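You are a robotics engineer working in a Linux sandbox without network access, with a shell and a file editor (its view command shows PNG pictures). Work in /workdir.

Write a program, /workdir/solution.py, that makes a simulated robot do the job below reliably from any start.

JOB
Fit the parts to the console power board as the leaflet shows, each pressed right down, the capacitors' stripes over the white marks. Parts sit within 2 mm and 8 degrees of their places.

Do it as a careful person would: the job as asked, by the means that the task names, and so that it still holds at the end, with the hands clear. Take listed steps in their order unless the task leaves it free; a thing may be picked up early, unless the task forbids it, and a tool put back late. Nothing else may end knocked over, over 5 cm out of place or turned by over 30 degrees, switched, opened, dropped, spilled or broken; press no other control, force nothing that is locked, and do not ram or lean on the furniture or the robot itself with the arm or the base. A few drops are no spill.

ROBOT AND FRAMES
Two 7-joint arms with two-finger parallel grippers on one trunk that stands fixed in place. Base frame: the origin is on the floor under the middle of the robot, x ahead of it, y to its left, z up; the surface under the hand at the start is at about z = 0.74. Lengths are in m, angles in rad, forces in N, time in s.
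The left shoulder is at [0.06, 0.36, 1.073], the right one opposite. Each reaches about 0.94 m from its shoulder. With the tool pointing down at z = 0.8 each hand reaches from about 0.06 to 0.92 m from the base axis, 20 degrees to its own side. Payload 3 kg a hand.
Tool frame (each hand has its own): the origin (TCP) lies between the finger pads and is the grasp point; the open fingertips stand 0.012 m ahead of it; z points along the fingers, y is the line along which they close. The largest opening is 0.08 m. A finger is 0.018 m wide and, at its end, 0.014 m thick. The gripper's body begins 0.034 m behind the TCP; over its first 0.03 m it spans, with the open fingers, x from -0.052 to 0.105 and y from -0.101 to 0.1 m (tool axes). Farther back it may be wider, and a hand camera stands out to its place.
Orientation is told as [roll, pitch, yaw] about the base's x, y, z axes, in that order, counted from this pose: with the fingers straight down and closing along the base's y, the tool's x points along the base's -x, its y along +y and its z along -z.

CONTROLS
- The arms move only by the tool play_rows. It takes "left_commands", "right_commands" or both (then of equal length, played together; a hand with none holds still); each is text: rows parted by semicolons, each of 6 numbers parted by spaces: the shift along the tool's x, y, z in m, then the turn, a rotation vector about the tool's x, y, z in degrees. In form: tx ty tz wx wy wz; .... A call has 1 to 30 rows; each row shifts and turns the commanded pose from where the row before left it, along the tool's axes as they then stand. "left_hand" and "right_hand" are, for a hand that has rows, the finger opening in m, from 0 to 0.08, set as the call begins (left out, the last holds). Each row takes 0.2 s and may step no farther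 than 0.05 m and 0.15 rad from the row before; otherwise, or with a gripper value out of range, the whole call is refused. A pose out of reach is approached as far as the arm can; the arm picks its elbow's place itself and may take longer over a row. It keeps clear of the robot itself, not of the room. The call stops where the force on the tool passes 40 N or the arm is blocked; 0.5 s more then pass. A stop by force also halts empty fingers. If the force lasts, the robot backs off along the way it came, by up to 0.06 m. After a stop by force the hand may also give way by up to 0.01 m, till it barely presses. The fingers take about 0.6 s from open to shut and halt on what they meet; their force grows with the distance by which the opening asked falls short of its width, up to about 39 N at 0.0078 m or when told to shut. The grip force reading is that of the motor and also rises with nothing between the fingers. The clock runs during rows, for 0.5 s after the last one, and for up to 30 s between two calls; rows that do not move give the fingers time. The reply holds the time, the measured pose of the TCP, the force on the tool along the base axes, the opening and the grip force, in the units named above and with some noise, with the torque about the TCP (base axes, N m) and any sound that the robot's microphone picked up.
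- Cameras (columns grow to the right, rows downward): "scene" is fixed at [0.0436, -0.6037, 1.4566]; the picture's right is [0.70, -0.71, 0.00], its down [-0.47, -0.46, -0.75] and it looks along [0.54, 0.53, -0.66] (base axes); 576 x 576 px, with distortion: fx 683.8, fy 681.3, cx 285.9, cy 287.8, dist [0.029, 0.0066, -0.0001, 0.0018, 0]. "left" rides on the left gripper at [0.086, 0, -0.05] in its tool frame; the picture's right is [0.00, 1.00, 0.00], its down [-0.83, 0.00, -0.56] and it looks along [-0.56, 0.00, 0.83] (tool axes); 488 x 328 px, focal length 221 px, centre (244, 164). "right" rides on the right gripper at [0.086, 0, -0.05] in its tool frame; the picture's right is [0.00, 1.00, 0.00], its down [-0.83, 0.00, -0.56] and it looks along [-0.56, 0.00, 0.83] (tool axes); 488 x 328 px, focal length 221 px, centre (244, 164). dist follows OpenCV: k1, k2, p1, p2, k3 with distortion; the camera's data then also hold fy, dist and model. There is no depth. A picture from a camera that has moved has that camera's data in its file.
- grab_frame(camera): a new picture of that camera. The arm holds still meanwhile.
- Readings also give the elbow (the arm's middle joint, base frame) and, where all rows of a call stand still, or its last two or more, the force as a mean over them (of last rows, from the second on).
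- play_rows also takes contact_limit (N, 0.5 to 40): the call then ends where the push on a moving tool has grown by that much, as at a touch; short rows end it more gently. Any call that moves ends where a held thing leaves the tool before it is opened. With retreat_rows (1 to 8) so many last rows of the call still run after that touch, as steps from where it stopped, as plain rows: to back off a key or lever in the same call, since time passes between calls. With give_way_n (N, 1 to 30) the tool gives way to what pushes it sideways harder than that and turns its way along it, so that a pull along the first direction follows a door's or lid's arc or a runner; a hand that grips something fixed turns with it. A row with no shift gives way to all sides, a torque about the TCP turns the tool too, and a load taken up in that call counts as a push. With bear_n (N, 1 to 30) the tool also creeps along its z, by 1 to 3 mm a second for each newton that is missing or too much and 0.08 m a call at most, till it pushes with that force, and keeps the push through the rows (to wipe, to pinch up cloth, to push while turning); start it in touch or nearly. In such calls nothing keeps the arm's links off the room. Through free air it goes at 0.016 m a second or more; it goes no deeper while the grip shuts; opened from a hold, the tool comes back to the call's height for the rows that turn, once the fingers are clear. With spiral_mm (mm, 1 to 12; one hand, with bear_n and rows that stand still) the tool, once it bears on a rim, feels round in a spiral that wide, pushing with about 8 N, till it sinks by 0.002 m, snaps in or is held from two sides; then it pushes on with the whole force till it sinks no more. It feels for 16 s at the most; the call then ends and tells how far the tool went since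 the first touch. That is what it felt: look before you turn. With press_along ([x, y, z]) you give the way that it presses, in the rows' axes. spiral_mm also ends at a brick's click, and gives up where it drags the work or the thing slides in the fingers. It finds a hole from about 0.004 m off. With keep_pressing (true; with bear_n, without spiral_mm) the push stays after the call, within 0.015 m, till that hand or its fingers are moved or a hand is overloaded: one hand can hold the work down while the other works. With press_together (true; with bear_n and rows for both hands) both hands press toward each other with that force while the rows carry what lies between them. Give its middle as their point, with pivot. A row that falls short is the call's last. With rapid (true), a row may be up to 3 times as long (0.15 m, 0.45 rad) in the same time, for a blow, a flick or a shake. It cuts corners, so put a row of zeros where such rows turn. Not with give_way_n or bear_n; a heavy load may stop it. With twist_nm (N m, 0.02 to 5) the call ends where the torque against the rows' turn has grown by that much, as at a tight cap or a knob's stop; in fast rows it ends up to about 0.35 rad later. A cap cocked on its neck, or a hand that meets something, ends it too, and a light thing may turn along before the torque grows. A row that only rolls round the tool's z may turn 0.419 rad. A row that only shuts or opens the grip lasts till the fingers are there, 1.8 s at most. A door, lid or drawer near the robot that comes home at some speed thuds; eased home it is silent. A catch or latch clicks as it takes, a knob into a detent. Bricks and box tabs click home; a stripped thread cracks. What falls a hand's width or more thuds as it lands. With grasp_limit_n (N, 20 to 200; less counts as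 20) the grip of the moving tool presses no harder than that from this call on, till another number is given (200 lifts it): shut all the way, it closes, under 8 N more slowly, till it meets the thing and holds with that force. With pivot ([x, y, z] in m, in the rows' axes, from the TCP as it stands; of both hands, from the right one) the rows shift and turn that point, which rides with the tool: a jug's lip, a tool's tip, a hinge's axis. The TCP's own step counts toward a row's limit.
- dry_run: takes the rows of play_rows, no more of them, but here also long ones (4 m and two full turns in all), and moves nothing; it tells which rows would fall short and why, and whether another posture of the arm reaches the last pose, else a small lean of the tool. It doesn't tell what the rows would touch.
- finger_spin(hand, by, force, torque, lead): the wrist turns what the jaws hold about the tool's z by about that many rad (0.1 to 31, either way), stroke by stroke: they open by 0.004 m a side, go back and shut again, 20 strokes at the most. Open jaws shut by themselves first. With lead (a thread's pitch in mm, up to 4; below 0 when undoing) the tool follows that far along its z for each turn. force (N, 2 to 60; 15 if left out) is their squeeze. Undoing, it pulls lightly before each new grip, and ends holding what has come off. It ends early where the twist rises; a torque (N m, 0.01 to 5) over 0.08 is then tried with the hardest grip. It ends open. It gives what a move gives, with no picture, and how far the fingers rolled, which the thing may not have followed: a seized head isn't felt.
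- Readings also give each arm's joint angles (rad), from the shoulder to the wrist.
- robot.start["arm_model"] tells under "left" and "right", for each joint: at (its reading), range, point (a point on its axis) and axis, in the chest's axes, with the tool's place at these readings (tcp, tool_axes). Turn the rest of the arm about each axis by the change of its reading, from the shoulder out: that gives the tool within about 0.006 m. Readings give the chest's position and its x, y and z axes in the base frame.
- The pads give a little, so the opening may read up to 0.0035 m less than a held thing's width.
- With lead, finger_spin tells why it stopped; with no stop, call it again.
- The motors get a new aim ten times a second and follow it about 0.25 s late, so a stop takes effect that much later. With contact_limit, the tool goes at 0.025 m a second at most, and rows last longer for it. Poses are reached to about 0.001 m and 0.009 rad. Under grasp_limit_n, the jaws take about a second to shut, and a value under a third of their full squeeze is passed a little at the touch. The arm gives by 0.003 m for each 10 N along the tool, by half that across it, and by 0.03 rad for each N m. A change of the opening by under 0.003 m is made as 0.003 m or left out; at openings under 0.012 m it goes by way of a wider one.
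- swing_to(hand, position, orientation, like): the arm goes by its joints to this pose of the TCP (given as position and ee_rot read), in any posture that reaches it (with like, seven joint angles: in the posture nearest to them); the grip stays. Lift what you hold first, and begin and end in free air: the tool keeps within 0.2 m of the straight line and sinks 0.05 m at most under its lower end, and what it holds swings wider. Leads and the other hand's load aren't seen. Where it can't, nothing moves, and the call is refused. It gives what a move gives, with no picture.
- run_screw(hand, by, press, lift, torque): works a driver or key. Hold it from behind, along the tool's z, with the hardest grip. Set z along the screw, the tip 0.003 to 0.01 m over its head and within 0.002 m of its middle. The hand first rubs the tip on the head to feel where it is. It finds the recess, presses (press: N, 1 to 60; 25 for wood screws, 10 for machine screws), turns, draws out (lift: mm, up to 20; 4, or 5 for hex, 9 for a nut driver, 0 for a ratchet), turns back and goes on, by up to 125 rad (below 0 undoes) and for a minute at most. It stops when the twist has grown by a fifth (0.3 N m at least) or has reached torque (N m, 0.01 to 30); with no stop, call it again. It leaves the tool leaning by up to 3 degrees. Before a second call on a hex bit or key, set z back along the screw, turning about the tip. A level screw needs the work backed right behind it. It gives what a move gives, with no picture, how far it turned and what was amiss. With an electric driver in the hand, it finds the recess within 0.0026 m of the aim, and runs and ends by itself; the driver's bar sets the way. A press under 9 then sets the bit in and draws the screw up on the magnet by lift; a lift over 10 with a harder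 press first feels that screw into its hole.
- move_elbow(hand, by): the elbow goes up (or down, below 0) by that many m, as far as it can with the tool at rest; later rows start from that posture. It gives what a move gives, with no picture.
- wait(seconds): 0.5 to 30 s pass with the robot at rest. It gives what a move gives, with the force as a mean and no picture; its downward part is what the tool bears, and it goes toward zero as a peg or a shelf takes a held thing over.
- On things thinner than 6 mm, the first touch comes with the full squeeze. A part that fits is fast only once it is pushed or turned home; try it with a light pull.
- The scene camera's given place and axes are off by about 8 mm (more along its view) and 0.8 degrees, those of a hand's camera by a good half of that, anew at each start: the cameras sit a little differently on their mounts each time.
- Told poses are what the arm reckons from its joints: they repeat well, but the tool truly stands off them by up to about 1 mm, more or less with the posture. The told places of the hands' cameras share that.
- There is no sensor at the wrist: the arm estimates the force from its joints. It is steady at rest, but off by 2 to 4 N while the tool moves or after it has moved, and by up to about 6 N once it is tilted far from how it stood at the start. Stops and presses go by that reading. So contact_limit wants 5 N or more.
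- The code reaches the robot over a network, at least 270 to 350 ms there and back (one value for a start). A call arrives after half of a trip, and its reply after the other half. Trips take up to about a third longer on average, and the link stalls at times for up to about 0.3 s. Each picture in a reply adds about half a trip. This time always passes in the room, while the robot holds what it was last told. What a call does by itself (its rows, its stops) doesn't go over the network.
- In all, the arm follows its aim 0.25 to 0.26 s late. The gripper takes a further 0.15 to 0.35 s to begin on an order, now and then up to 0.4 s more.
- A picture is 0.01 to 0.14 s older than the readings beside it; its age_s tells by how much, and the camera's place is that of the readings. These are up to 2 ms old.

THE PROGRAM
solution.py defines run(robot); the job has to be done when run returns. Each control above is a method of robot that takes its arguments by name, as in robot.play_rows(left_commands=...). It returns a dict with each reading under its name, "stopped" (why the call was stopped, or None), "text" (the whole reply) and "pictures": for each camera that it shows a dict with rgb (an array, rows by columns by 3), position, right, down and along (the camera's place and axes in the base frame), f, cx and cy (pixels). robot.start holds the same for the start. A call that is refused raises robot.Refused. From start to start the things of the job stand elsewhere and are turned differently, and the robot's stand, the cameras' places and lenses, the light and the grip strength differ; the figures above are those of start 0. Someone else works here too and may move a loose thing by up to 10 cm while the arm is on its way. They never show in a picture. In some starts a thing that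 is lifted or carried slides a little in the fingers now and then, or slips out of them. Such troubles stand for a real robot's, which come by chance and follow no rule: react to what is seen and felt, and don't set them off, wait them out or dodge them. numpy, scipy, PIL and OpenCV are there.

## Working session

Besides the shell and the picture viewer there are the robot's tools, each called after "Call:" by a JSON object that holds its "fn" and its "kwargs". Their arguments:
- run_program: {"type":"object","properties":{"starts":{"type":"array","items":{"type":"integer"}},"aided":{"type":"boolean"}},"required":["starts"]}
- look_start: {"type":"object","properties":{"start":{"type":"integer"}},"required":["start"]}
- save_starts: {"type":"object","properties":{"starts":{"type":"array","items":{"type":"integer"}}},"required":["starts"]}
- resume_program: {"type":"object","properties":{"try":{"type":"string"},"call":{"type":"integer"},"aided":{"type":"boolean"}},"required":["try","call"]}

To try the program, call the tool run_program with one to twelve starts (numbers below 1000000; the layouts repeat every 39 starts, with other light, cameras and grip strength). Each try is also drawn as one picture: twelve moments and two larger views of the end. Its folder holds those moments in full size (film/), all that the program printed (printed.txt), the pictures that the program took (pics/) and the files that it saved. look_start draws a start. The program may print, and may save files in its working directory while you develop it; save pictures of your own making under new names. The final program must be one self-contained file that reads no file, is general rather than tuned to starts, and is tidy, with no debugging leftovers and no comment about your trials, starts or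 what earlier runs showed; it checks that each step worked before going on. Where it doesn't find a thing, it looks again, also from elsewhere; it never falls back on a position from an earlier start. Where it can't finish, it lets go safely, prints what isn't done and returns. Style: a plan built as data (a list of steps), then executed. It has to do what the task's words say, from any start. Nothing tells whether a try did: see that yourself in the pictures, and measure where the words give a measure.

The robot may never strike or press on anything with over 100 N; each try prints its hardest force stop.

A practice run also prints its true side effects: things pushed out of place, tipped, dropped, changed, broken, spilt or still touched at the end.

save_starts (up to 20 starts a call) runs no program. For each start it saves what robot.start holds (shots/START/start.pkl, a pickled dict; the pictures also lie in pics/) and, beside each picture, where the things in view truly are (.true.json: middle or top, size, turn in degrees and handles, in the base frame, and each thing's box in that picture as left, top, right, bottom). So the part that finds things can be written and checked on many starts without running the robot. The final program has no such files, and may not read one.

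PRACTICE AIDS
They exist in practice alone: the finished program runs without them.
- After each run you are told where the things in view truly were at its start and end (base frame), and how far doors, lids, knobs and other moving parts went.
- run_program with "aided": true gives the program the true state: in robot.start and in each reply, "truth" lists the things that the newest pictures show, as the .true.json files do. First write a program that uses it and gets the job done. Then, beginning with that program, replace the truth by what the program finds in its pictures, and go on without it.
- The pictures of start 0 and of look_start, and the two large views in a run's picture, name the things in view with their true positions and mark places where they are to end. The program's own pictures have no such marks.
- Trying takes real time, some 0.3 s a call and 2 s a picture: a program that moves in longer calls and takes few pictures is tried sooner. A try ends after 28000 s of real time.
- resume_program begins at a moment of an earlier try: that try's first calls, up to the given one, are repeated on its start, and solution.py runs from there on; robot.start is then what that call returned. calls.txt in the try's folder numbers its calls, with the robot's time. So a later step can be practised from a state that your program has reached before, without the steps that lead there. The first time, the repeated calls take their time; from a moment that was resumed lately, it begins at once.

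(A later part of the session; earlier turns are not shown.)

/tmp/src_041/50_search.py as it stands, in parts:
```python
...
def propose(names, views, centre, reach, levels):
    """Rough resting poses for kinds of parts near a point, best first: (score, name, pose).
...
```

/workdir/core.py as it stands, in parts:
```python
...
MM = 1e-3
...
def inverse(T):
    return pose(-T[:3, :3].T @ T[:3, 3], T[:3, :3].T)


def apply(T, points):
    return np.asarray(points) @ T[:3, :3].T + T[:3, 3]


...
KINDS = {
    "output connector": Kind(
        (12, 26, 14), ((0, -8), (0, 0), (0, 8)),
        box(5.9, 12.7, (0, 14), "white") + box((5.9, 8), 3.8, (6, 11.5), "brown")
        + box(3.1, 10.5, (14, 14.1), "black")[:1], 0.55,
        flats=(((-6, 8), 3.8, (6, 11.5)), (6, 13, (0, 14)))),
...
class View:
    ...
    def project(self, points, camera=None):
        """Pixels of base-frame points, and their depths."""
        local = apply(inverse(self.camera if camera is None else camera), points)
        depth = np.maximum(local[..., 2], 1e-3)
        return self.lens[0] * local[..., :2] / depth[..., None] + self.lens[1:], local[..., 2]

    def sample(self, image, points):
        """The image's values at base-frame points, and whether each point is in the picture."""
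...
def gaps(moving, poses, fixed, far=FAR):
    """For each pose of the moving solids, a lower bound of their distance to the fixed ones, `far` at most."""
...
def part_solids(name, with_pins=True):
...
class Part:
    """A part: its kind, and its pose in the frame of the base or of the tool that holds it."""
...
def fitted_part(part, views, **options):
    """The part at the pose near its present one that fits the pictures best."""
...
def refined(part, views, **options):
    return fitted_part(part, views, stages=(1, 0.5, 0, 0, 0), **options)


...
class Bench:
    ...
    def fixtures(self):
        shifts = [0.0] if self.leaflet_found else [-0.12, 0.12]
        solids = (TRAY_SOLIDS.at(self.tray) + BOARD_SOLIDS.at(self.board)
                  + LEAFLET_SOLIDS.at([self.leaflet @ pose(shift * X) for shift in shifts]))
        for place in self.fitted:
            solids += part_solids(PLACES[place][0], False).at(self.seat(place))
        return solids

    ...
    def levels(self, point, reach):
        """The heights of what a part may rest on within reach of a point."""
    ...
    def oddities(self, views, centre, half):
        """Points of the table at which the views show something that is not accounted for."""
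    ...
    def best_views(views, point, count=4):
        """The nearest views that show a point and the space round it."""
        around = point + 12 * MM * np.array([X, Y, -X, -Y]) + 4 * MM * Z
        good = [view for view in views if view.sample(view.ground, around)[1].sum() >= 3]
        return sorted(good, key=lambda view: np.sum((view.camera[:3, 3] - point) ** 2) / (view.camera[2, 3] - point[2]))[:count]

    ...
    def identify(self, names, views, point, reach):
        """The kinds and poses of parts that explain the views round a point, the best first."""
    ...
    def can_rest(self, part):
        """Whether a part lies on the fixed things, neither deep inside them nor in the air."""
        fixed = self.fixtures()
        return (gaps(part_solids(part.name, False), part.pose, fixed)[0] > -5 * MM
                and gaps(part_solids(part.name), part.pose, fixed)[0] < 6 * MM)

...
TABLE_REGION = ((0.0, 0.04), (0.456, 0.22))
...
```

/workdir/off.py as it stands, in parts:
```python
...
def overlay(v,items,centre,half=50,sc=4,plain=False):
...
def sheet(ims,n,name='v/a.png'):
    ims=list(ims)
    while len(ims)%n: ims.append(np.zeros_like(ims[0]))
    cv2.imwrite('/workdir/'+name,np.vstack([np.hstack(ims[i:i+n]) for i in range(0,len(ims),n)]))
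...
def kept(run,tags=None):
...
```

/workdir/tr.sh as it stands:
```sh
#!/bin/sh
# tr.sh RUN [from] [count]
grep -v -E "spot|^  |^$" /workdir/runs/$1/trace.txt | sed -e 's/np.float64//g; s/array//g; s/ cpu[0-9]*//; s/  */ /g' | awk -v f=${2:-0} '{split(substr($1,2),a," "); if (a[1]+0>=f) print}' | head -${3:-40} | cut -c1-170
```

```bash
cd /workdir; ls runs/046_start223 | head -30; ls runs/046_start223/pics | head -20; ./tr.sh 046_start223 0 25; ./tr.sh 046_start223 440 25
```

```text
calls.txt
film
film.png
keep.pkl
log.pkl
pics
printed.txt
solution.py
trace.txt
000_left.json
000_left.png
000_right.json
000_right.png
000_scene.json
000_scene.png
008_left.json
008_left.png
012_left.json
012_left.png
015_left.json
015_left.png
019_left.json
019_left.png
023_left.json
023_left.png
026_left.json
026_left.png
030_left.json
030_left.png
[69 86s] board [465.05 10.17 766.1 ] [ 0.03 -0. -90.03] 13 [(([-2.07, -1.15, 4.36, 1.86, -1.26, -0.4 ]), ([-0.03, 0.2 , -0.02])), (([-1.71, -3.12, 5.64, -8.17, 5.58, 7.07
[69 86s] tray [ 0.01 -40.71 -17.99 -0.33 -0.33 4.36] leaflet [ 0.71 120.49 -26.04 -0.33 -0.33 4.36]
[77 125s] spin 621 540 179 had 0 now 80
[77 125s] ends 621 318 had 0 now 302
[77 125s] review output connector [ 325.66 -180.68 753.8 ] [ 0.99 0. -0.1 ] 287 0.65 False 80
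[77 125s] fetch J2 3.7 right (([ 9., -0., -4.]), ([-1., 0., -0.]), (0.24), (0.032))
[83 147s] hover [0.62 0.45 0.07] 0.3 331 0.72
[85 150s] settle [-0.11 0.87 -0.75 0.02 -0.06 -0.09] [-0.14 -0.6 0.56 -0.02 -0.06 0.36]
[86 151s] settle [-0.14 -0.6 0.56 -0.02 -0.06 0.36] [-0.01 0.34 0.26 -0.03 -0.06 -0.09]
[87 153s] close in [ 0.08 0.55 -0.22]
[88 156s] grip 25.7 of 26.0
[89 157s] draw out [ 0. 0.9 -0.2] -0.3 4.8
[90 159s] meet [ -0. -60. 85.]
[98 170s] spin 305 279 180 had 80 now 106
[98 170s] ends 305 218 had 302 now 167
[98 170s] measure [-0.08 -1.57 -0.08] [ 0.35 -0.05 -1.71] 153 0.47
[98 170s] TROUBLE the part sits otherwise in the fingers than was planned 
[98 170s] meet [ -0. -60. 85.]
[109 184s] spin 531 478 180 had 106 now 133
[109 184s] ends 531 367 had 167 now 243
[109 184s] measure [ 0.13 -2.75 -0.03] [ 0. -0.02 0.41] 176 0.39
[109 184s] hand over [ 0. 0. 20.] [0. 1. 0.] 0.6
[113 197s] settle [-1.04 0.39 -1.08 0. -0.27 -0.08] [-0.57 0.3 0.37 -0.17 0.07 0.05]
[114 198s] settle [-0.57 0.3 0.37 -0.17 0.07 0.05] [-0.11 -0.8 -0.16 -0.17 0.07 0.05]
[115 200s] close in [-0.21 -0.96 0.07]
[442 833s] settle [ 0.46 1.88 0.61 -0.17 -0.18 -0.06] [-0.7 0.31 0.23 -0.29 -0.18 -0.06]
[443 834s] settle [-0.7 0.31 0.23 -0.29 -0.18 -0.06] [ 0.41 0.02 -0.19 0.16 0.33 -0.01]
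[444 836s] close in [-0.19 0.1 -0.2 ]
[445 838s] grip 15.2 of 16.0
[453 856s] slide 0.9 [-2.48 0.13 1.29] [-0.07 0.22 1.83] 0.5
[453 856s] mark C6 [-0.35 0.1 ] 0.95 0.11
[453 856s] mark C4 [-0.22 0.03] 0.93 0.14
[453 856s] mark Q1 [-0.16 0.16] 0.87 0.14
[453 856s] board moved [-0.28 0.19 -0.1 ] 3
[455 860s] settle [-0.59 -0.33 0.02 0.4 0.17 0.33] [ 0.41 0.35 0.02 0. 0.11 -0.19]
[457 863s] settle [ 0.77 0.16 -0.68 -0.11 0.11 -0.19] [-0.76 -0.59 -0.18 -0.11 0.11 0.33]
[458 864s] settle [-0.76 -0.59 -0.18 -0.11 0.11 0.33] [ 0.19 0.72 0.02 0.11 -0.4 -0.19]
[458 864s] above [-0.01 0.74 8.48]
[459 868s] reply: stopped in row 3 (left hand): it sank and bears again, or is held from two sides; the commanded pose is now th ['the left tool went since the first touc
[459 868s] pressed [0.19 0.04 0.08] [-0.6 -0.2 1.2]
[462 872s] mark C6 [0.23 0.56] 0.94 0.12
[462 872s] mark Q1 [-0. 0.4] 0.87 0.15
[462 872s] mark C3 [0.14 0.45] 0.9 0.13
[462 872s] board moved [0.13 0.44 0.1 ] 3
[462 872s] FITTED C4
[462 872s] search table small capacitor
[504 933s] combed [(([482.49, 102.02, 773.08]), 62, (0.15)), (([480.35, 66.41, 773.6 ]), 62, (0.14)), (([484.57, 8.38, 776.08]), 52, (0.14)), (([429.46, -31.9 , 774.23]),
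[504 933s] clear away small capacitor [442.56 -77.7 773.81]
[514 976s] TROUBLE the part is not where it was 
[514 976s] search round small capacitor [442.56 -77.7 748.1 ]
```

```bash
cd /workdir; sed -n 250,365p src/70_bench.py; cat off.py
```

```text
        inside_pad = max(min(np.array(size) * MM / 2 - np.abs(spot - np.array(middle) * MM)) for middle, size in PADS)
        choices = ((-MAT_THICKNESS, inside_mat < reach), (0.0, inside_mat > -reach and inside_board < reach),
                   (PAD_HEIGHT, inside_pad > -reach / 2), (BOARD_HEIGHT, inside_board > -reach))
        return [self.tray[2, 3] + height for height, possible in choices if possible]

    def risk(self, part, shift):
        """The cost of sliding a part that far: it may tip or roll over an edge of the mat or the table."""
        u, v, _ = apply(inverse(self.tray), part.middle + shift)
        if not (abs(u) < 0.42 and -0.135 < v < 0.3):
            return np.inf
        on_mat = part_solids(part.name).at(part.pose).extent(Z)[0] > self.tray[2, 3] - 4 * MM
        return 3.0 * (on_mat and min(TRAY_HALF - np.abs([u, v])) < (16 if KINDS[part.name].round else 8) * MM)

    def oddities(self, views, centre, half):
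        """Points of the table at which the views show something that is not accounted for."""
        step, heights = 2 * MM, (2 * MM, 9 * MM, 16 * MM)
        plain = [GROUNDS.index(name) for name in ("table", "mat", "pad")]
        total = np.zeros((len(heights), *(np.round(2 * half[::-1] / step).astype(int) + 1), 2), np.float32)
        for view in views:
            smooth = blurred(view.colours, 0.7)
            scores = material_scores(smooth, view.ground == GROUNDS.index("pad"))
            ripple = blurred(np.abs(smooth[..., 1] - blurred(smooth[..., 1], 3)), 1.5)
            table, mat = (cv2.erode((view.ground == GROUNDS.index(name)).astype(np.uint8), np.ones((9, 9), np.uint8))
                          for name in ("table", "mat"))
            odd = np.maximum(scores[..., -1] - mat * scores[..., NAMES.index("mat")], table * np.minimum(4 * ripple, 0.6))
            for part in self.loose:
                labels = draw(KINDS[part.name].shape, inverse(view.camera) @ part.pose, view.lens, (0, 0, *odd.shape[::-1]))[0]
                odd[cv2.dilate(labels, np.ones((7, 7), np.uint8)) > 0] = 0
            usable = np.isin(view.ground, plain) & (view.hidden * (view.camera[2, 3] - self.tray[2, 3] - 0.03) < 1)
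            image = np.dstack([odd * usable, usable]).astype(np.float32)
            total += np.array([view.flat(image, self.tray @ pose(height * Z), centre, half, step) for height in heights])
        level = np.max([blurred(layer[..., 0] / np.maximum(layer[..., 1], 0.9), 2) for layer in total], 0)
        rows, columns = np.nonzero((level == cv2.dilate(level, np.ones((13, 13), np.uint8))) & (level > 0.2))
        order = np.argsort(-level[rows, columns])
        spots = np.column_stack([columns, rows])[order] * step + centre - half
        return apply(self.tray, np.column_stack([spots, np.full(len(spots), 8 * MM)]))

    @staticmethod
    def best_views(views, point, count=4):
        """The nearest views that show a point and the space round it."""
        around = point + 12 * MM * np.array([X, Y, -X, -Y]) + 4 * MM * Z
        good = [view for view in views if view.sample(view.ground, around)[1].sum() >= 3]
        return sorted(good, key=lambda view: np.sum((view.camera[:3, 3] - point) ** 2) / (view.camera[2, 3] - point[2]))[:count]

    def planted(self, names, views, point, reach):
        """The parts, each in its likeliest turn, that could stand with their pins in a pad near a point."""
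        parts = []
        for (middle, size), name in itertools.product(PADS, names):
            kind, top = KINDS[name], self.tray @ pose(np.array([*middle, 9]) * MM)
            yaws = [yaw for yaw in range(0, 180 if kind.either_way else 360, 90)
                    if np.allclose(np.roll(size, yaw // 90), np.add(kind.size[:2], 8), atol=0.5)]
            if yaws and np.linalg.norm((top[:3, 3] - point)[:2]) < reach + 5 * MM:
                on_pad = Shape(kind.faces + box(kind.size[0] / 2 + 4, kind.size[1] / 2 + 4, (-9, 0), "black"))
                poses = [fit_shape(on_pad, top @ pose(rotation=turn(Z, yaw)), views, (3, 3, 0.1, 0.1, 0.1, 0.3),
                                   stages=(1.5, 1, 0.5, 0))[0] for yaw in yaws]
                *rivals, best = sorted((fitted_part(Part(name, T), views, stages=()) for T in poses), key=lambda part: part.merit)
                lead = best.merit - rivals[-1].merit if rivals else np.inf
                parts.append(replace(best, end_lead=np.inf, spin_lead=lead, planted=True))
        return parts

    def identify(self, names, views, point, reach):
        """The kinds and poses of parts that explain the views round a point, the best first."""
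        fixed = self.fixtures()
        proposals = [Part(name, T) for _, name, T in propose(names, views, point[:2], reach, self.levels(point, reach))
                     if gaps(part_solids(name, False), T, fixed)[0] > -7 * MM]
        kinds = list(dict.fromkeys(part.name for part in proposals))
        tries = [part for kind, count in zip(kinds, (3, 2, 2, 1) if len(kinds) > 1 else (5,))
                 for part in [part for part in proposals if part.name == kind][:count]]
        rough = sorted((fitted_part(part, views, stages=(1.5, 1.5, 1, 0.5, 0)) for part in tries), key=lambda part: -part.gain)
        lying = [part for part in (refined(part, views) for part in rough[:2]) if part.credible and self.can_rest(part)]
        planted = [part for part in self.planted(names, views, point, reach) if part.credible]
        return sorted(sorted(lying, key=lambda part: part.gain)[-1:] + planted, key=lambda part: -part.standing)

    def can_rest(self, part):
        """Whether a part lies on the fixed things, neither deep inside them nor in the air."""
        fixed = self.fixtures()
        return (gaps(part_solids(part.name, False), part.pose, fixed)[0] > -5 * MM
                and gaps(part_solids(part.name), part.pose, fixed)[0] < 6 * MM)

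    def clashes(self, part):
        """The loose parts that would share their room with this one."""
        body = part_solids(part.name, False)
        return [other for other in self.loose
                if gaps(body, part.pose, part_solids(other.name, False).at(other.pose))[0] < -4 * MM]

    def admit(self, part):
        """Count a part among the loose ones, unless it is doubtful or another explains its place better."""
        if part.credible and all(part.standing > rival.standing for rival in self.clashes(part)):
            self.loose = [other for other in self.loose if other not in self.clashes(part)] + [part]

    def discover(self, views, centre, half):
        """Add the parts that the views show in a region of the tray's frame and that are not yet known."""
        for spot in self.oddities(views, np.asarray(centre), np.asarray(half)):
            near = self.best_views(views, spot)
            if near and all(np.linalg.norm((part.middle - spot)[:2]) > 16 * MM for part in self.loose):
                for part in self.identify(self.wanted(), near, spot, 12 * MM):
                    trace("  spot", spot * 1e3, len(near), part.name, part.middle * 1e3, round(part.gain), round(part.share, 2), part.planted)  # DBG
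                    self.admit(part)

    def comb(self, name, views, centre, half):
        """Try one kind of part all over a region of the tray's frame, also where it would not stand out."""
        found, pitch = [], 0.06
        counts = np.ceil(2 * np.asarray(half) / pitch)
        for offset in itertools.product(*(np.arange(count) - (count - 1) / 2 for count in counts)):
            spot = apply(self.tray, (*(centre + pitch * np.array(offset)), BOARD_HEIGHT + 8 * MM))
            near = self.best_views(views, spot)
            found += self.identify([name], near, spot, pitch / 2) if len(near) > 1 else []
        found = [part for part in found if not self.clashes(part) and not self.is_refuted(part)]
        trace("  combed", [(part.middle * 1e3, round(part.gain), round(part.share, 2)) for part in found])  # DBG
        if found:
            self.admit(max(found, key=lambda part: part.gain))

    def is_refuted(self, part):
        return any(name == part.name and np.linalg.norm(point - part.middle) < 12 * MM for name, point in self.refuted)

    def review(self, views, target):
import pickle, time, sys
from core import *
import core
np.set_printoptions(precision=2,suppress=True,linewidth=170)
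def mkview(c,r):
    p=r['pictures'][c]; rd=r['read']
    R=np.column_stack([p['right'],p['down'],p['along']]); u,_,vt=np.linalg.svd(R)
    told=pose(p['position'],u@vt)
    tool=pose(rd[c+'_position'],Rotation.from_euler('xyz',rd[c+'_ee_rot']).as_matrix()@FINGERS_DOWN)
    return View(c,p['rgb'],np.array([p['f'],p['cx'],p['cy']]),told,tool,rd[c+'_opening'])
def load(run):
    L=pickle.load(open(f'/workdir/runs/{run}/log.pkl','rb'))
    return [(t,mkview(c,r),r) for t,c,r in L if c!='scene']
def calib(L,verbose=False):
    V=[v for t,v,r in L if t=='board']
    t0=time.time(); board,sc=search_board(V[0],0.765)
    if verbose: print('search',board[:3,3]*1e3,np.degrees(np.arctan2(board[1,0],board[0,0])),sc,time.time()-t0)
    S=[]
    for v in V:
        s=sight_board(v,board)
        if s: S.append((v,s[0],s[1]))
        if verbose: print(v.hand,s and (len(s[0]),s[2][:3,3]*1e3,np.std(v.project(apply(s[2],s[0]))[0]-s[1]).round(2)))
    if verbose: print(time.time()-t0)
    board,m=calibrate(S,board)
    for t,v,r in L: v.camera=v.told@m[v.hand]
    for h in HANDS:
        if any(v.hand==h for v in V):
            card=mat_colour([v for v in V if v.hand==h])
            for t,v,r in L:
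                if v.hand==h: v.colours=balanced(v.rgb,card,True)
    if verbose: print('board',board[:3,3]*1e3,np.degrees(to_vector(board)[3:]),{h:to_vector(x)*[1e3,1e3,1e3,57.3,57.3,57.3] for h,x in m.items()},time.time()-t0)
    return board,m,S
def overlay(v,items,centre,half=50,sc=4,plain=False):
    u=np.round(v.project(centre)[0]).astype(int); x0,y0=u[0]-half,u[1]-half
    M=np.array([[sc,0,(0.5-x0)*sc-0.5],[0,sc,(0.5-y0)*sc-0.5]],float)
    im=cv2.warpAffine(v.rgb,M,(2*half*sc,2*half*sc),flags=cv2.INTER_CUBIC)
    im=(255*(im/255.)**0.7).astype(np.uint8)[...,::-1].copy()
    if not plain:
      for shape,T in items:
        lab,_=draw(shape,inverse(v.camera)@T,v.lens,(x0,y0,2*half,2*half),sc)
        e=(lab!=np.roll(lab,1,0))|(lab!=np.roll(lab,1,1))
        im[e]=(0.35*im[e]+0.65*np.array((255,0,255))).astype(np.uint8)
    return cv2.rotate(im,cv2.ROTATE_180)
def sheet(ims,n,name='v/a.png'):
    ims=list(ims)
    while len(ims)%n: ims.append(np.zeros_like(ims[0]))
    cv2.imwrite('/workdir/'+name,np.vstack([np.hstack(ims[i:i+n]) for i in range(0,len(ims),n)]))
def readlog(run):
    out=[]
    with open(f'/workdir/runs/{run}/log.pkl','rb') as f:
        while True:
            try: out.append(pickle.load(f))
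            except EOFError: return out
def unpack(r):
    r=dict(r); r['pictures']={c:{**p,'rgb':cv2.imdecode(p['rgb'],1)} for c,p in r.get('pictures',{}).items()}
    return r
class Replay:
    class Refused(Exception): pass
    def __init__(s,run,strict=True):
        s.log=readlog(run); s.start=unpack(s.log[0][2]); s.i=0; s.strict=strict
    def __getattr__(s,name):
        def call(**a):
            s.i+=1
            if s.i>=len(s.log): raise KeyboardInterrupt('end of log')
            n,b,r=s.log[s.i]
            if n!=name or (s.strict and a!=b): raise KeyboardInterrupt(f'diverged at {s.i}: {n} {str(b)[:100]} / {name} {str(a)[:100]}')
            if 'refused' in r: raise s.Refused(r['refused'])
            return unpack(r)
        return call
def views_of(run):
    out=[];last=None
    for i,(n,a,r) in enumerate(readlog(run)):
        if n=='grab_frame':
            v=mkview(a['camera'],{**unpack(r),'read':last}); v.call=i; out.append(v)
        elif 'left_position' in r: last=r
    return out
def truth_of(run):
    D={}
    for n,a,r in readlog(run):
        for t in r.get('truth',[]):
            old=[k for k in D if k[0]==t['name'] and np.linalg.norm(np.subtract(k[1],t['centre']))<0.015]
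            for k in old: del D[k]
            D[t['name'],tuple(t['centre'])]=t
    return list(D.values())
import zlib
def kept(run,tags=None):
    log=readlog(run); out=[]
    with open(f'/workdir/runs/{run}/keep.pkl','rb') as f:
        while True:
            try: tag,call,slim,things=pickle.loads(zlib.decompress(pickle.load(f)))
            except EOFError: return out
            if tags and tag not in tags: continue
            V=[]
            for d in slim:
                c,card,even=d.pop('call'),d.pop('card'),d.pop('even'); d.pop('told',0)
                v=View(**d); v.rgb=cv2.imdecode(log[c][2]['pictures'][v.hand]['rgb'],1); v.hidden=v.hidden.astype(np.float32)
                v.colours=balanced(v.rgb,card,even); v.call=c; v.card=card; v.truth=log[c][2].get('truth'); V.append(v)
            for k,t in things.items():
                if isinstance(t,dict) and 'name' in t: things[k]=mkpart(t)
                elif isinstance(t,dict) and 'board' in t:
                    B=Bench(t['board']); vars(B).update(t); B.loose=[mkpart(p) for p in t['loose']]; things[k]=B
            out.append((tag,call,V,things))
def mkpart(d): return Part(**{k:v for k,v in d.items() if k in Part.__dataclass_fields__})
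def with_jaws(view,opening):
    fingers=finger_shape(opening)
    labels=draw(fingers,inverse(view.camera),view.lens,(0,0,*view.rgb.shape[1::-1]))[0]
    jaws=np.array([0]+[m=="black" for m in fingers.materials],np.uint8)[labels]
    return replace(view,ground=GROUNDS.index("jaw")*cv2.dilate(jaws,np.ones((3,3),np.uint8)))
```

View /workdir/runs/046_start223/pics/000_scene.png

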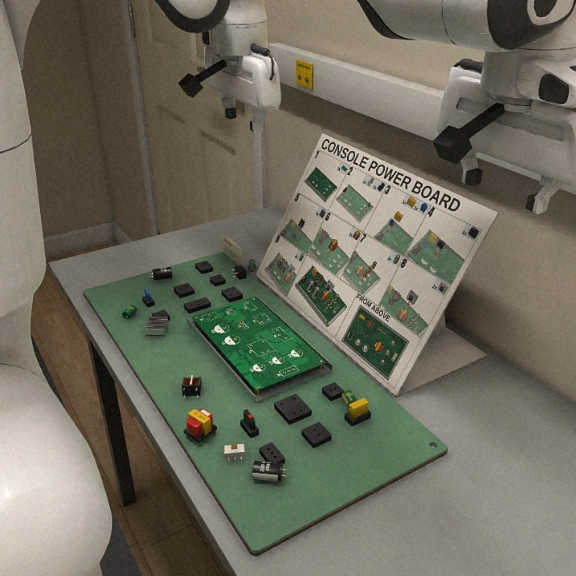

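```bash
cd /workdir; export OMP_NUM_THREADS=1 OPENBLAS_NUM_THREADS=1; cat > t90.py <<'E'
from off import *
run=sys.argv[1]; P=np.array([float(a) for a in sys.argv[2:5]])
K=kept(run,['survey'])
for tag,call,V,th in K[:1]:
    B=th['bench']
    print(call,len(V),'tray uv',apply(inverse(B.tray),P)*1e3, 'leaflet',apply(inverse(B.leaflet),P)*1e3)
    ims=[]
    for v in V:
        u,=v.project(P)[:1]
        around = P + 12 * MM * np.array([X, Y, -X, -Y]) + 4 * MM * Z
        print(v.call,v.hand,u.round(),v.sample(v.ground,around),np.linalg.norm(v.camera[:3,3]-P).round(2))
        if 0<u[0]<488 and 0<u[1]<328:
            ims.append(overlay(v,[],P,35,4,True))
            g=replace(v,rgb=np.dstack([v.ground*40,v.ground*40,(v.hidden>0)*255]).astype(np.uint8))
            ims.append(overlay(g,[],P,35,4,True))
    sheet(ims,4)
    B.loose=[]
    od=B.oddities(V,*map(np.array,TABLE_REGION))
    print([ (o*1e3).round() for o in od])
    near=B.best_views(V,P); print([v.call for v in near])
    for p in B.identify(['small capacitor'],near,P,12*MM): print(p.middle,p.gain,p.share)
E
python3 t90.py 046_start223 0.596 0.257 0.748
```

```text
504 12 tray uv [-247.6   171.52   -0.1 ] leaflet [-247.6     9.63    7.9 ]
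465 left [298. 279.] (array([2, 2, 2, 2], dtype=uint8), array([ True,  True,  True,  True])) 0.39
468 left [208. 219.] (array([2, 1, 1, 2], dtype=uint8), array([ True, False, False,  True])) 0.31
471 left [ 96. 129.] (array([2, 1, 1, 1], dtype=uint8), array([ True, False, False, False])) 0.3
474 left [ 30. 271.] (array([1, 1, 1, 1], dtype=uint8), array([False, False, False, False])) 0.4
477 left [143. 347.] (array([2, 3, 3, 2], dtype=uint8), array([False, False, False, False])) 0.4
483 right [242. 413.] (array([4, 3, 3, 4], dtype=uint8), array([False, False, False, False])) 0.46
486 right [331. 470.] (array([5, 1, 1, 5], dtype=uint8), array([False, False, False, False])) 0.57
489 right [410. 521.] (array([3, 3, 3, 3], dtype=uint8), array([False, False, False, False])) 0.71
492 right [432. 356.] (array([3, 3, 3, 3], dtype=uint8), array([False, False, False, False])) 0.65
495 right [366. 324.] (array([1, 2, 2, 1], dtype=uint8), array([False, False,  True,  True])) 0.51
500 left [321. 283.] (array([2, 2, 1, 2], dtype=uint8), array([ True,  True,  True,  True])) 0.44
504 left [  0. 181.] (array([1, 2, 2, 1], dtype=uint8), array([False, False,  True, False])) 0.37
[array([342., 138., 756.]), array([422., 303., 756.]), array([ 338., -232.,  756.]), array([ 280., -416.,  756.]), array([ 288., -446.,  756.]), array([596., 255., 756.]), array([496., 129., 756.]), array([575., 465., 756.]), array([685., 379., 756.]), array([685., 403., 756.]), array([ 366., -418.,  756.]), array([452., 129., 756.]), array([605., 465., 756.]), array([603., 451., 756.]), array([ 558., -305.,  756.]), array([539., 461., 756.])]
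[465, 500]
```

View /workdir/v/a.png

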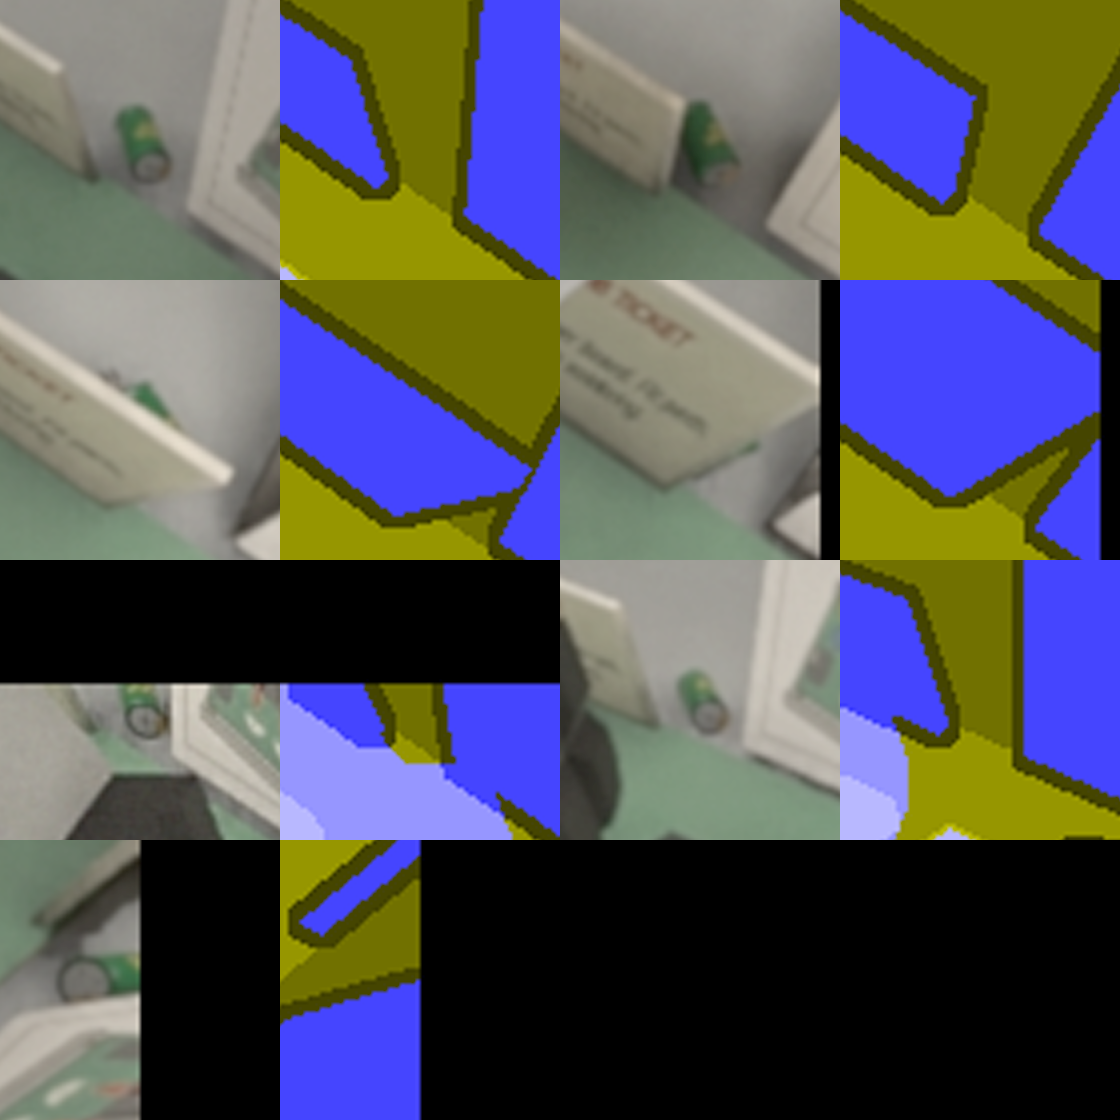

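```bash
cd /workdir; export OMP_NUM_THREADS=1 OPENBLAS_NUM_THREADS=1; cat src/50_search.py; cat >> t90.py <<'E'
    fixed=B.fixtures()
    print(B.levels(P,12*MM))
    for s,name,T in propose(['small capacitor'],near,P[:2],12*MM,B.levels(P,12*MM))[:8]:
        p=Part(name,T); g=gaps(part_solids(name,False),T,fixed)[0]
        f=refined(fitted_part(p,near,stages=(1.5,1.5,1,0.5,0)),near)
        print(round(s,2),p.middle*1e3,T[:3,2],round(g*1e3,1),'->',f.middle*1e3,round(f.gain),round(f.share,2),round(f.ripple,2),f.credible,B.can_rest(f))
    print(KINDS['small capacitor'].distinct,KINDS['small capacitor'].pattern)
E
python3 t90.py 046_start223 0.596 0.257 0.748 | tail -12
```

```text
# ------------------------------------------------------------------ searching for loose parts

CELL = 1.5 * MM
LAYER = 3 * MM
DIRECTIONS = 6
NAMES = list(MATERIALS)


def resting_turns(kind):
    """The orientations, up to a turn about the vertical, in which a part can rest."""
    on_side = [frame(X, Z), frame(X, -Z), frame(X, Y), frame(X, -Y)]
    if kind.round:
        on_side += [R @ turn(Z, 45) for R in on_side]
    if kind.either_way:
        on_side = on_side[::2]
    if min(kind.size) < 0.5 * max(kind.size) and not kind.round:
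        on_side = [R for R in on_side if abs(R[2, np.argmin(kind.size)]) > 0.5]
    return on_side + [np.eye(3), turn(X, 180)]


class Template:
    """A resting part seen from above: points with their materials, and points on its edges."""

    def __init__(self, kind, rotation):
        corners = kind.shape.corners @ rotation.T
        low, high = corners.min(0), corners.max(0)
        self.rest = pose(-np.r_[(low + high)[:2] / 2, low[2]], rotation)
        self.yaws = np.arange(0, 180 if kind.either_way and abs(rotation[2, 2]) > 0.5 else 360, 12)
        fine, half = 3, 20
        above = pose((0, 0, 2.0), np.diag([1.0, -1, -1]))
        lens = np.array([2.0 / CELL, half, half])
        labels, nearness = draw(kind.shape, inverse(above) @ self.rest, lens, (0, 0, 2 * half, 2 * half), fine)
        channel = np.array([-1] + [NAMES.index(name) for name in kind.shape.materials])[labels]
        height = np.clip(2.0 - 1 / np.maximum(nearness, 1e-6), 0, high[2] - low[2]).astype(np.float32)
        if kind.round and abs(rotation[2, 2]) < 0.5:
            height = np.minimum(height, 0.75 * height.max())
        rows, columns = np.indices(labels.shape)
        plane = np.dstack([(columns + 0.5) / fine - 0.5 - half, half + 0.5 - (rows + 0.5) / fine]) * CELL

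        pins = channel == NAMES.index("pin")
        inside = (channel >= 0) & (((rows % 6 == 1) & (columns % 6 == 1)) | (pins & (rows % 3 == 1) & (columns % 3 == 1)))
        self.areas = np.column_stack([plane[inside], height[inside]])
        self.channels = channel[inside]
        self.area_weights = np.where(pins[inside], 4.5, 9.0).astype(np.float32)

        relief = blurred(np.dstack([channel == c for c in np.unique(channel)] + [height / (5 * MM)]).astype(np.float32), 1)
        gx, gy = cv2.Sobel(relief, -1, 1, 0), -cv2.Sobel(relief, -1, 0, 1)
        strength = np.sum(gx ** 2 + gy ** 2, -1)
        free = strength > 6
        chosen = []
        for row, column in sorted(zip(*np.nonzero(free)), key=lambda at: -strength[at]):
            if free[row, column]:
                chosen.append((row, column))
                free[max(row - 3, 0):row + 4, max(column - 3, 0):column + 4] = False
        chosen = tuple(np.transpose(chosen[::2]))
        self.edges = np.column_stack([plane[chosen], cv2.dilate(height, np.ones((5, 5), np.uint8))[chosen]])
        self.normals = 0.5 * np.degrees(np.arctan2(2 * np.sum(gx * gy, -1), np.sum(gx ** 2 - gy ** 2, -1)))[chosen]
        self.total = self.area_weights.sum() + EDGE_WEIGHT * len(self.edges)


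EDGE_WEIGHT = 14.0
SHADES = 40


@cache
def templates(name):
    return [Template(KINDS[name], rotation) for rotation in resting_turns(KINDS[name])]


@cache
def material_table():
    """For every colour: how much better each material explains it than the mat or the table does."""
    levels = (np.arange(SHADES, dtype=np.float32) + 0.5) ** 1.5 * (2.2 / SHADES ** 1.5)
    seen = np.stack(np.meshgrid(levels, levels, levels, indexing="ij"), -1).reshape(-1, 3)
    costs = np.column_stack([mismatch(seen * 1.6, nearest_shade(seen, name, 0.02) * 1.6) for name in NAMES])
    ground = costs[:, :2].min(1, keepdims=True)
    return np.column_stack([ground - costs, ground]).astype(np.float32)


def material_scores(image, on_pad):
    """The table's rows for each pixel; black counts as ground where a pad is expected."""
    bins = np.minimum(SHADES * (np.maximum(image, 0) / 2.2) ** (1 / 1.5), SHADES - 1).astype(np.int32)
    scores = material_table()[(bins[..., 0] * SHADES + bins[..., 1]) * SHADES + bins[..., 2]]
    return scores - (on_pad * np.maximum(scores[..., NAMES.index("black")], 0))[..., None]


def edge_scores(image):
    """How clearly an edge of each direction runs through each pixel."""
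    image = np.log(image + 0.15)
    gx, gy = cv2.Sobel(image, -1, 1, 0, scale=0.25), cv2.Sobel(image, -1, 0, 1, scale=0.25)
    xx, xy, yy = (np.sum(a * b, -1, keepdims=True) for a, b in ((gx, gx), (gx, gy), (gy, gy)))
    twice = np.radians(np.arange(DIRECTIONS, dtype=np.float32) * 360 / DIRECTIONS)
    return np.maximum((xx - yy) * np.cos(twice) + 2 * xy * np.sin(twice), -0.3 * (xx + yy)) / (xx + yy + 0.06) - 0.2


def evidence(views, centre, half, floor, layers):
    """Material and edge scores on level planes round a point, averaged over the views that see it."""
    count = 2 * half + 1
    total = np.zeros((layers, count, count, len(NAMES) + 1 + DIRECTIONS), np.float32)
    weight = np.zeros((layers, count, count, 1), np.float32)
    across = np.arange(-half, half + 1) * CELL
    grid = np.stack(np.meshgrid(floor + np.arange(layers) * LAYER, centre[1] + across, centre[0] + across, indexing="ij")[::-1], -1)
    for view in views:
        on_pad = view.ground == GROUNDS.index("pad")
        image = np.dstack([blurred(view.colours, 0.7), view.hidden + 1, on_pad]).astype(np.float32)
        flat = np.vstack([view.flat(image, pose((0, 0, floor + layer * LAYER)), centre, (half * CELL,) * 2, CELL)
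                          for layer in range(layers)])
        depths = ((grid - view.camera[:3, 3]) @ view.camera[:3, 2]).reshape(flat.shape[:2])
        seen = (flat[..., 3] > 0.99) & ((flat[..., 3] - 1) * depths < 1)
        seen = cv2.erode(seen.astype(np.uint8), np.ones((3, 3), np.uint8))
        scores = np.dstack([material_scores(flat[..., :3], flat[..., 4]), edge_scores(flat[..., :3])])
        total += (scores * seen[..., None]).reshape(total.shape)
        weight += seen.reshape(weight.shape)
    return total / np.maximum(weight, 1)


def propose(names, views, centre, reach, levels):
    """Rough resting poses for kinds of parts near a point, best first: (score, name, pose).

    `levels` are the heights of what a part may rest on there."""
    radius = int(np.ceil(reach / CELL))
    half = radius + 18
    floor = min(levels)
    layers = int((max(levels) - floor + 45 * MM) / LAYER) + 1
    volume = evidence(views, centre, half, floor, layers)
    strides = np.array(volume.strides[:3])[::-1] // volume.itemsize
    steps = np.array([(i, j) for i in range(-radius, radius + 1) for j in range(-radius, radius + 1)])
    bases = (steps + half) @ strides[:2]
    values = volume.ravel()
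    found = []
    for name, level in itertools.product(names, levels):
        for template in templates(name):
            points = np.vstack([template.areas, template.edges])
            weights = np.r_[template.area_weights, np.full(len(template.edges), EDGE_WEIGHT, np.float32)]
            spins = np.array([turn(Z, yaw) for yaw in template.yaws])
            cells = np.round((points @ spins.transpose(0, 2, 1) + (0, 0, level - floor)) / (CELL, CELL, LAYER))
            bins = np.round((template.normals + template.yaws[:, None]) * DIRECTIONS / 180) % DIRECTIONS
            channels = np.hstack([np.tile(template.channels, (len(spins), 1)), len(NAMES) + 1 + bins])
            offsets = (cells @ strides + channels).astype(np.int32)
            sparse = np.flatnonzero(np.all((steps + radius) % 2 == 0, axis=1))
            scores = values[bases[sparse, None, None] + offsets] @ weights
            for _ in range(2):
                step, spin = np.unravel_index(np.argmax(scores), scores.shape)
                scores[:, (spin + np.arange(-3, 4)) % len(spins)] = -np.inf
                near = np.flatnonzero(np.abs(steps - steps[sparse[step]]).max(1) <= 1)
                close = (spin + np.arange(-1, 2)) % len(spins)
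                exact = values[bases[near, None, None] + offsets[close]] @ weights
                step, spin = np.unravel_index(np.argmax(exact), exact.shape)
                T = pose((*(centre + steps[near[step]] * CELL), level), spins[close[spin]]) @ template.rest
                found.append((exact.max() / template.total ** 0.4, name, T))
    return sorted(found, key=lambda item: -item[0])

[array([342., 138., 756.]), array([422., 303., 756.]), array([ 338., -232.,  756.]), array([ 280., -416.,  756.]), array([ 288., -446.,  756.]), array([596., 255., 756.]), array([496., 129., 756.]), array([575., 465., 756.]), array([685., 379., 756.]), array([685., 403., 756.]), array([ 366., -418.,  756.]), array([452., 129., 756.]), array([605., 465., 756.]), array([603., 451., 756.]), array([ 558., -305.,  756.]), array([539., 461., 756.])]
[465, 500]
[np.float64(0.7401038939522413)]
-3.71 [584.02 268.92 759.2 ] [0. 0. 1.] 1.5 -> [579.27 270.19 757.06] -66 -0.59 0.03 False True
-3.74 [584.08 269.03 759.2 ] [0. 0. 1.] 1.6 -> [577.14 271.44 758.  ] -53 -0.38 0.09 False True
-5.91 [583.98 268.92 752.8 ] [-0. -0. -1.] 0.2 -> [580.17 275.26 754.37] -31 -0.63 0.0 False True
-6.17 [583.92 268.99 752.8 ] [-0. -0. -1.] 0.2 -> [579.77 275.61 754.06] -24 -0.6 0.0 False True
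-6.3 [581.11 267.62 748.2 ] [-0.91 -0.41  0.  ] -7.9 -> [576.75 273.77 749.38] -27 -0.19 0.19 False False
-6.55 [581.08 267.7  748.18] [-0.91 -0.41  0.  ] -7.9 -> [576.46 271.52 748.76] -31 -0.17 0.22 False False
-7.56 [580.87 269.67 748.18] [-0.98  0.21  0.  ] -7.5 -> [587.44 262.89 747.8 ] -31 -0.08 0.32 False True
-7.69 [580.87 268.33 748.18] [-0.98 -0.21  0.  ] -7.5 -> [577.94 266.53 746.51] -112 -0.33 0.22 False False
0.2 0.08
```

```bash
cd /workdir; cat src/40_fit.py
```

```text
# ----------------------------------------------------------------- fitting shapes to pictures


NEAREST = 0.01
GROUNDS = ("beyond", "other", "table", "mat", "pad", "board", "jaw")


def cut_off(corners):
    """What is left of a face, given in a camera's frame, in front of the lens."""
    kept = []
    for a, b in zip(corners, np.roll(corners, -1, 0)):
        if a[2] >= NEAREST:
            kept.append(a)
        if (a[2] < NEAREST) != (b[2] < NEAREST):
            kept.append(a + (b - a) * (NEAREST - a[2]) / (b[2] - a[2]))
    return np.reshape(kept, (-1, 3))


def draw(shape, local, lens, window, fine=1):
    """Labels and inverse depths of a shape, posed in a camera's frame, in a window of pixels."""
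    left, top, width, height = window
    f = lens[0] * fine
    centre = (lens[1:] - (left, top) + 0.5) * fine - 0.5

    def fixed_point(points):
        return np.round(16 * (f * points[:, :2] / np.maximum(points[:, 2:], NEAREST) + centre)).astype(np.int32)

    corners = apply(local, shape.corners)
    fixed, all_in_front = fixed_point(corners), corners[:, 2].min() >= NEAREST
    normals = shape.normals @ local[:3, :3].T
    levels = np.sum(normals * apply(local, shape.anchors), axis=1)
    labels = np.zeros((height * fine, width * fine), np.uint8)
    nearness = np.zeros(labels.shape, np.float32)
    columns = ((np.arange(width * fine) - centre[0]) / f).astype(np.float32)
    rows = ((np.arange(height * fine) - centre[1]) / f).astype(np.float32)
    for index in np.flatnonzero(levels < -2e-4):
        span = slice(*shape.spans[index])
        outline = fixed[span] if all_in_front else fixed_point(cut_off(corners[span]))
        if len(outline) < 3:
            continue
        x0, y0 = np.maximum(outline.min(0) >> 4, 0)
        x1, y1 = np.minimum((outline.max(0) >> 4) + 2, labels.shape[::-1])
        if x1 <= x0 or y1 <= y0:
            continue
        mask = np.zeros((y1 - y0, x1 - x0), np.uint8)
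        cv2.fillConvexPoly(mask, outline - (x0 << 4, y0 << 4), 1, shift=4)
        a, b, c = (normals[index] / levels[index]).astype(np.float32)
        near = (a * columns[x0:x1] + c) + (b * rows[y0:y1])[:, None]
        front = (near > nearness[y0:y1, x0:x1]) & mask.view(bool)
        np.copyto(nearness[y0:y1, x0:x1], near, where=front)
        np.copyto(labels[y0:y1, x0:x1], np.uint8(shape.labels[index]), where=front)
    return labels, nearness


def blurred(image, sigma):
    return cv2.GaussianBlur(image, (0, 0), sigma, borderType=cv2.BORDER_REPLICATE)


def filled_in(image, known, sigma):
    """The image smoothed over its known pixels and carried on into the others."""
    weight = known.astype(np.float32)
    stack = np.dstack([image * weight[..., None], weight])
    total = blurred(stack, sigma)
    for share in (1e-2, 1e-4, 1e-6):
        stack = cv2.resize(stack, None, fx=0.4, fy=0.4, interpolation=cv2.INTER_AREA)
        total += share * cv2.resize(blurred(stack, sigma), weight.shape[::-1], interpolation=cv2.INTER_LINEAR)
        if min(stack.shape[:2]) < 3:
            break
    return total[..., :-1] / (total[..., -1:] + 1e-12)


def contrast(change, colour):
    """A change of colour in units of what shading and grain can cause: brightness and two hues."""
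    level = colour.mean(-1) + 0.02
    step = change.mean(-1)
    hue = change - (step / level)[..., None] * colour
    hue_spread = 0.06 + 0.06 * level
    return np.stack([step / (0.05 + 0.13 * level), (hue[..., 0] - hue[..., 1]) / hue_spread,
                     (hue[..., 2] - 0.5 * (hue[..., 0] + hue[..., 1])) / (1.4 * hue_spread)], -1)


def mismatch(seen, expected):
    """From 0 for like colours to 1 for unlike ones."""
    square = np.sum(contrast(seen - expected, expected) ** 2, -1)
    return square / (square + 4)


def nearest_shade(seen, material, play=0.0, dim=1.0):
    """The colour nearest to the one seen that the material can have; `dim` allows for deeper shadow."""
    colour, darkest, brightest = MATERIALS[material]
    colour = np.array(colour, np.float32)
    shade = np.clip(seen.mean(-1, keepdims=True) / colour.mean(), dim * darkest, brightest)
    limit = play * shade * colour.mean()
    return shade * colour + np.clip(seen - shade * colour, -limit, limit)


def mat_colour(views):
    """The colour in which a camera shows the mat, which then serves as its grey card."""
    pixels = np.vstack([blurred(view.rgb.astype(np.float32), 2)[::4, ::4].reshape(-1, 3) for view in views]) + 1
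    ratios = pixels / pixels[:, 1:2]
    usual = np.array(MATERIALS["mat"][0])
    for reach in (0.12, 0.06, 0.04):
        green = np.all(np.abs(ratios - usual) < reach, axis=1) & (pixels[:, 1] > 30)
        usual = np.median(ratios[green], 0)
    return usual * np.median(pixels[green, 1])


def balanced(rgb, card, even_out):
    """The picture in the colours of MATERIALS; `even_out` also lifts the shadows that lie on the mat."""
    mat = np.array(MATERIALS["mat"][0], np.float32)
    image = rgb * (mat / card).astype(np.float32)
    if even_out:
        small = cv2.resize(image, None, fx=0.25, fy=0.25, interpolation=cv2.INTER_AREA)
        green = np.all(np.abs(small / (small[..., 1:2] + 1e-3) - mat) < 0.045, axis=-1) & (small[..., 1] > 0.35)
        green = cv2.erode(green.astype(np.uint8), np.ones((3, 3), np.uint8)).astype(np.float32)
        sums = blurred(np.dstack([green * small[..., 1], green]), 4)
        sums += 0.03 * blurred(sums, 16) + 1e-4
        image /= cv2.resize(sums[..., 0] / sums[..., 1], image.shape[1::-1])[..., None]
    return image


def finger_nearness(view, tool, opening):
    """Inverse depth of a hand's fingers over the whole picture, drawn a little too large."""
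    window = (0, 0, *view.rgb.shape[1::-1])
    nearness = draw(finger_shape(opening), inverse(view.camera) @ tool, view.lens, window)[1]
    return cv2.dilate(nearness, np.ones((3, 3), np.uint8))


def background(view, window, known, wanted):
    """What a window of a picture would show at the wanted pixels, judged by the known ones on the same ground."""
    colours = filled_in(view.colours[window], known, 2.0)
    if view.ground is not None:
        for ground in ("beyond", "table", "mat", "jaw"):
            on = view.ground[window] == GROUNDS.index(ground)
            if np.any(on & wanted) and 20 < np.sum(on & known) < np.sum(known):
                colours[on] = filled_in(view.colours[window], on & known, 2.0)[on]
        colours[on] = nearest_shade(colours[on], "black", 0.04, view.dim)
    return colours[wanted]


def compare(shape, T, view, soften=0.0, steps=True, whole=None):
    """How well a posed shape explains a picture; as a piece of a `whole`, its faces may have any colour but its pins.

    Returns three areas in mm2 (what it explains better than the surroundings would, what it covers, and how much
    of that is finely patterned), and the normal equations for a step of the pose in the base frame."""
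    fine = 2 if soften else 3
    sigma = np.hypot(0.75, soften)
    rim = int(1.5 + 1.5 * sigma)
    local = inverse(view.camera) @ T
    pixels, depths = view.project(apply(T, (whole or shape).corners))
    x0, y0 = np.maximum(pixels.min(0) - rim - 5, 0).astype(int)
    x1, y1 = np.minimum(pixels.max(0) + rim + 6, view.rgb.shape[1::-1]).astype(int)
    if depths.min() < 0.03 or x1 - x0 < 20 or y1 - y0 < 20:
        return np.zeros(3), np.zeros((6, 6)), np.zeros(6)
    size = (x1 - x0, y1 - y0)
    labels, nearness = draw(shape, local, view.lens, (x0, y0, *size), fine)
    if whole not in (None, shape):
        nearness = draw(whole, local, view.lens, (x0, y0, *size), fine)[1]
    sharp = view.colours[y0:y1, x0:x1]
    picture = blurred(sharp, soften) if soften else sharp
    coarse = labels[fine // 2::fine, fine // 2::fine]
    nearness = nearness[fine // 2::fine, fine // 2::fine]
    around = np.ones((2 * rim + 1,) * 2, np.uint8)
    reach = cv2.dilate(nearness, around)
    nearness = np.where(nearness > 0, cv2.dilate(nearness, around[:3, :3]), reach)
    usable = (reach > 0) & ~(view.hidden[y0:y1, x0:x1] > nearness)

    inner = cv2.erode(coarse, around[:3, :3]) == cv2.dilate(coarse, around[:3, :3])
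    weight = ((0.03 + inner) * usable).ravel()
    count = len(shape.materials) + 1
    total = np.bincount(coarse.ravel(), weight, count) + 1e-6
    means = np.column_stack([np.bincount(coarse.ravel(), weight * sharp[..., c].ravel(), count) for c in range(3)])
    table = np.zeros((count, 4), np.float32)
    for label, material in enumerate(shape.materials, 1):
        play = 2.0 if whole and material != "pin" else 0.07
        table[label] = (*nearest_shade(means[label] / total[label], material, play, view.dim), 1)
    layer = blurred(cv2.resize(table[labels], size, interpolation=cv2.INTER_AREA), sigma)
    behind = background(view, np.s_[y0:y1, x0:x1], reach == 0, usable)
    seen, cover = picture[usable], layer[usable][:, 3]
    expected = layer[usable][:, :3] + (1 - cover[:, None]) * behind
    depth = 1 / nearness[usable]
    cell = (depth / view.lens[0] / MM) ** 2
    without, within = mismatch(seen, behind), mismatch(seen, expected)
    telling = np.ones(len(seen))
    if view.ground is not None:
        for ground, material in (("pad", "black"), ("other", "grey"), ("jaw", "black")):
            on = view.ground[y0:y1, x0:x1][usable] == GROUNDS.index(ground)
            seen_odd, expected_odd = (mismatch(c[on], nearest_shade(c[on], material, 0.04, view.dim)) for c in (seen, expected))
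            without[on] = np.minimum(without[on], seen_odd)
            within[on] = np.minimum(within[on], np.maximum(seen_odd, expected_odd))
        telling[on] = np.minimum(1, 5 * np.maximum(seen_odd, expected_odd))
    level = np.log(picture.mean(-1) + 0.05)
    ripple = (level - blurred(level, 2.0))[usable] ** 2
    areas = np.array([without - within, cover * telling, (cover > 0.9) * ripple / (ripple + 0.08 ** 2)]) @ cell
    if not steps:
        return areas, None, None

    rows, columns = np.nonzero(usable)
    rays = np.column_stack([(columns + x0 - view.lens[1]) / view.lens[0],
                            (rows + y0 - view.lens[2]) / view.lens[0], np.ones(len(rows))])
    slopes = []
    for dx, dy in ((1, 0), (0, 1)):
        slope = cv2.Sobel(layer, cv2.CV_32F, dx, dy, ksize=1, scale=0.5)[usable]
        slopes.append(contrast(slope[:, :3] - slope[:, 3:] * behind, expected))
    error = contrast(seen - expected, expected)
    trust = telling / (1 + np.sum(error ** 2, -1) / 4)
    along = np.stack([slopes[0], slopes[1], -slopes[0] * rays[:, :1] - slopes[1] * rays[:, 1:2]], -1)
    along = -(along * (view.lens[0] / depth)[:, None, None]) @ view.camera[:3, :3].T
    lever = apply(view.camera, rays * depth[:, None]) - apply(T, shape.corners.mean(0))
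    jacobian = np.concatenate([along, np.cross(lever[:, None], along)], -1)
    jacobian = (jacobian * np.sqrt(trust)[:, None, None]).reshape(-1, 6)
    error = (error * np.sqrt(trust)[:, None]).ravel()
    return areas, jacobian.T @ jacobian, jacobian.T @ error


def fit_shape(shape, T, views, spread=(5, 5, 3, 15, 15, 30), axes=np.eye(3), stages=(2, 2, 2, 1, 1, 1, 0, 0, 0, 0)):
    """The pose near T at which a shape fits the pictures best, and the areas of `compare` for each picture.

    `spread` is the doubt about T along and about the given axes, in mm and degrees."""
    centre = shape.corners.mean(0)
    basis = np.kron(np.eye(2), axes)
    scale = np.r_[np.array(spread[:3]) * MM, np.radians(spread[3:])]
    prior = basis @ np.diag(60 / scale ** 2) @ basis.T
    start = T
    for soften in stages:
        results = [compare(shape, T, view, soften) for view in views]
        off = np.r_[apply(T, centre) - apply(start, centre), to_vector(T @ inverse(start))[3:]]
        step = 1.4 * np.linalg.solve(sum(r[1] for r in results) + 1.4 * prior, sum(r[2] for r in results) - prior @ off)
        step /= max(1.0, np.linalg.norm(step[:3]) / (2 * MM), np.linalg.norm(step[3:]) / 0.2)
        T = pose(apply(T, centre)) @ from_vector(step) @ pose(-apply(T, centre)) @ T
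    return T, np.array([compare(shape, T, view, steps=False)[0] for view in views])
```

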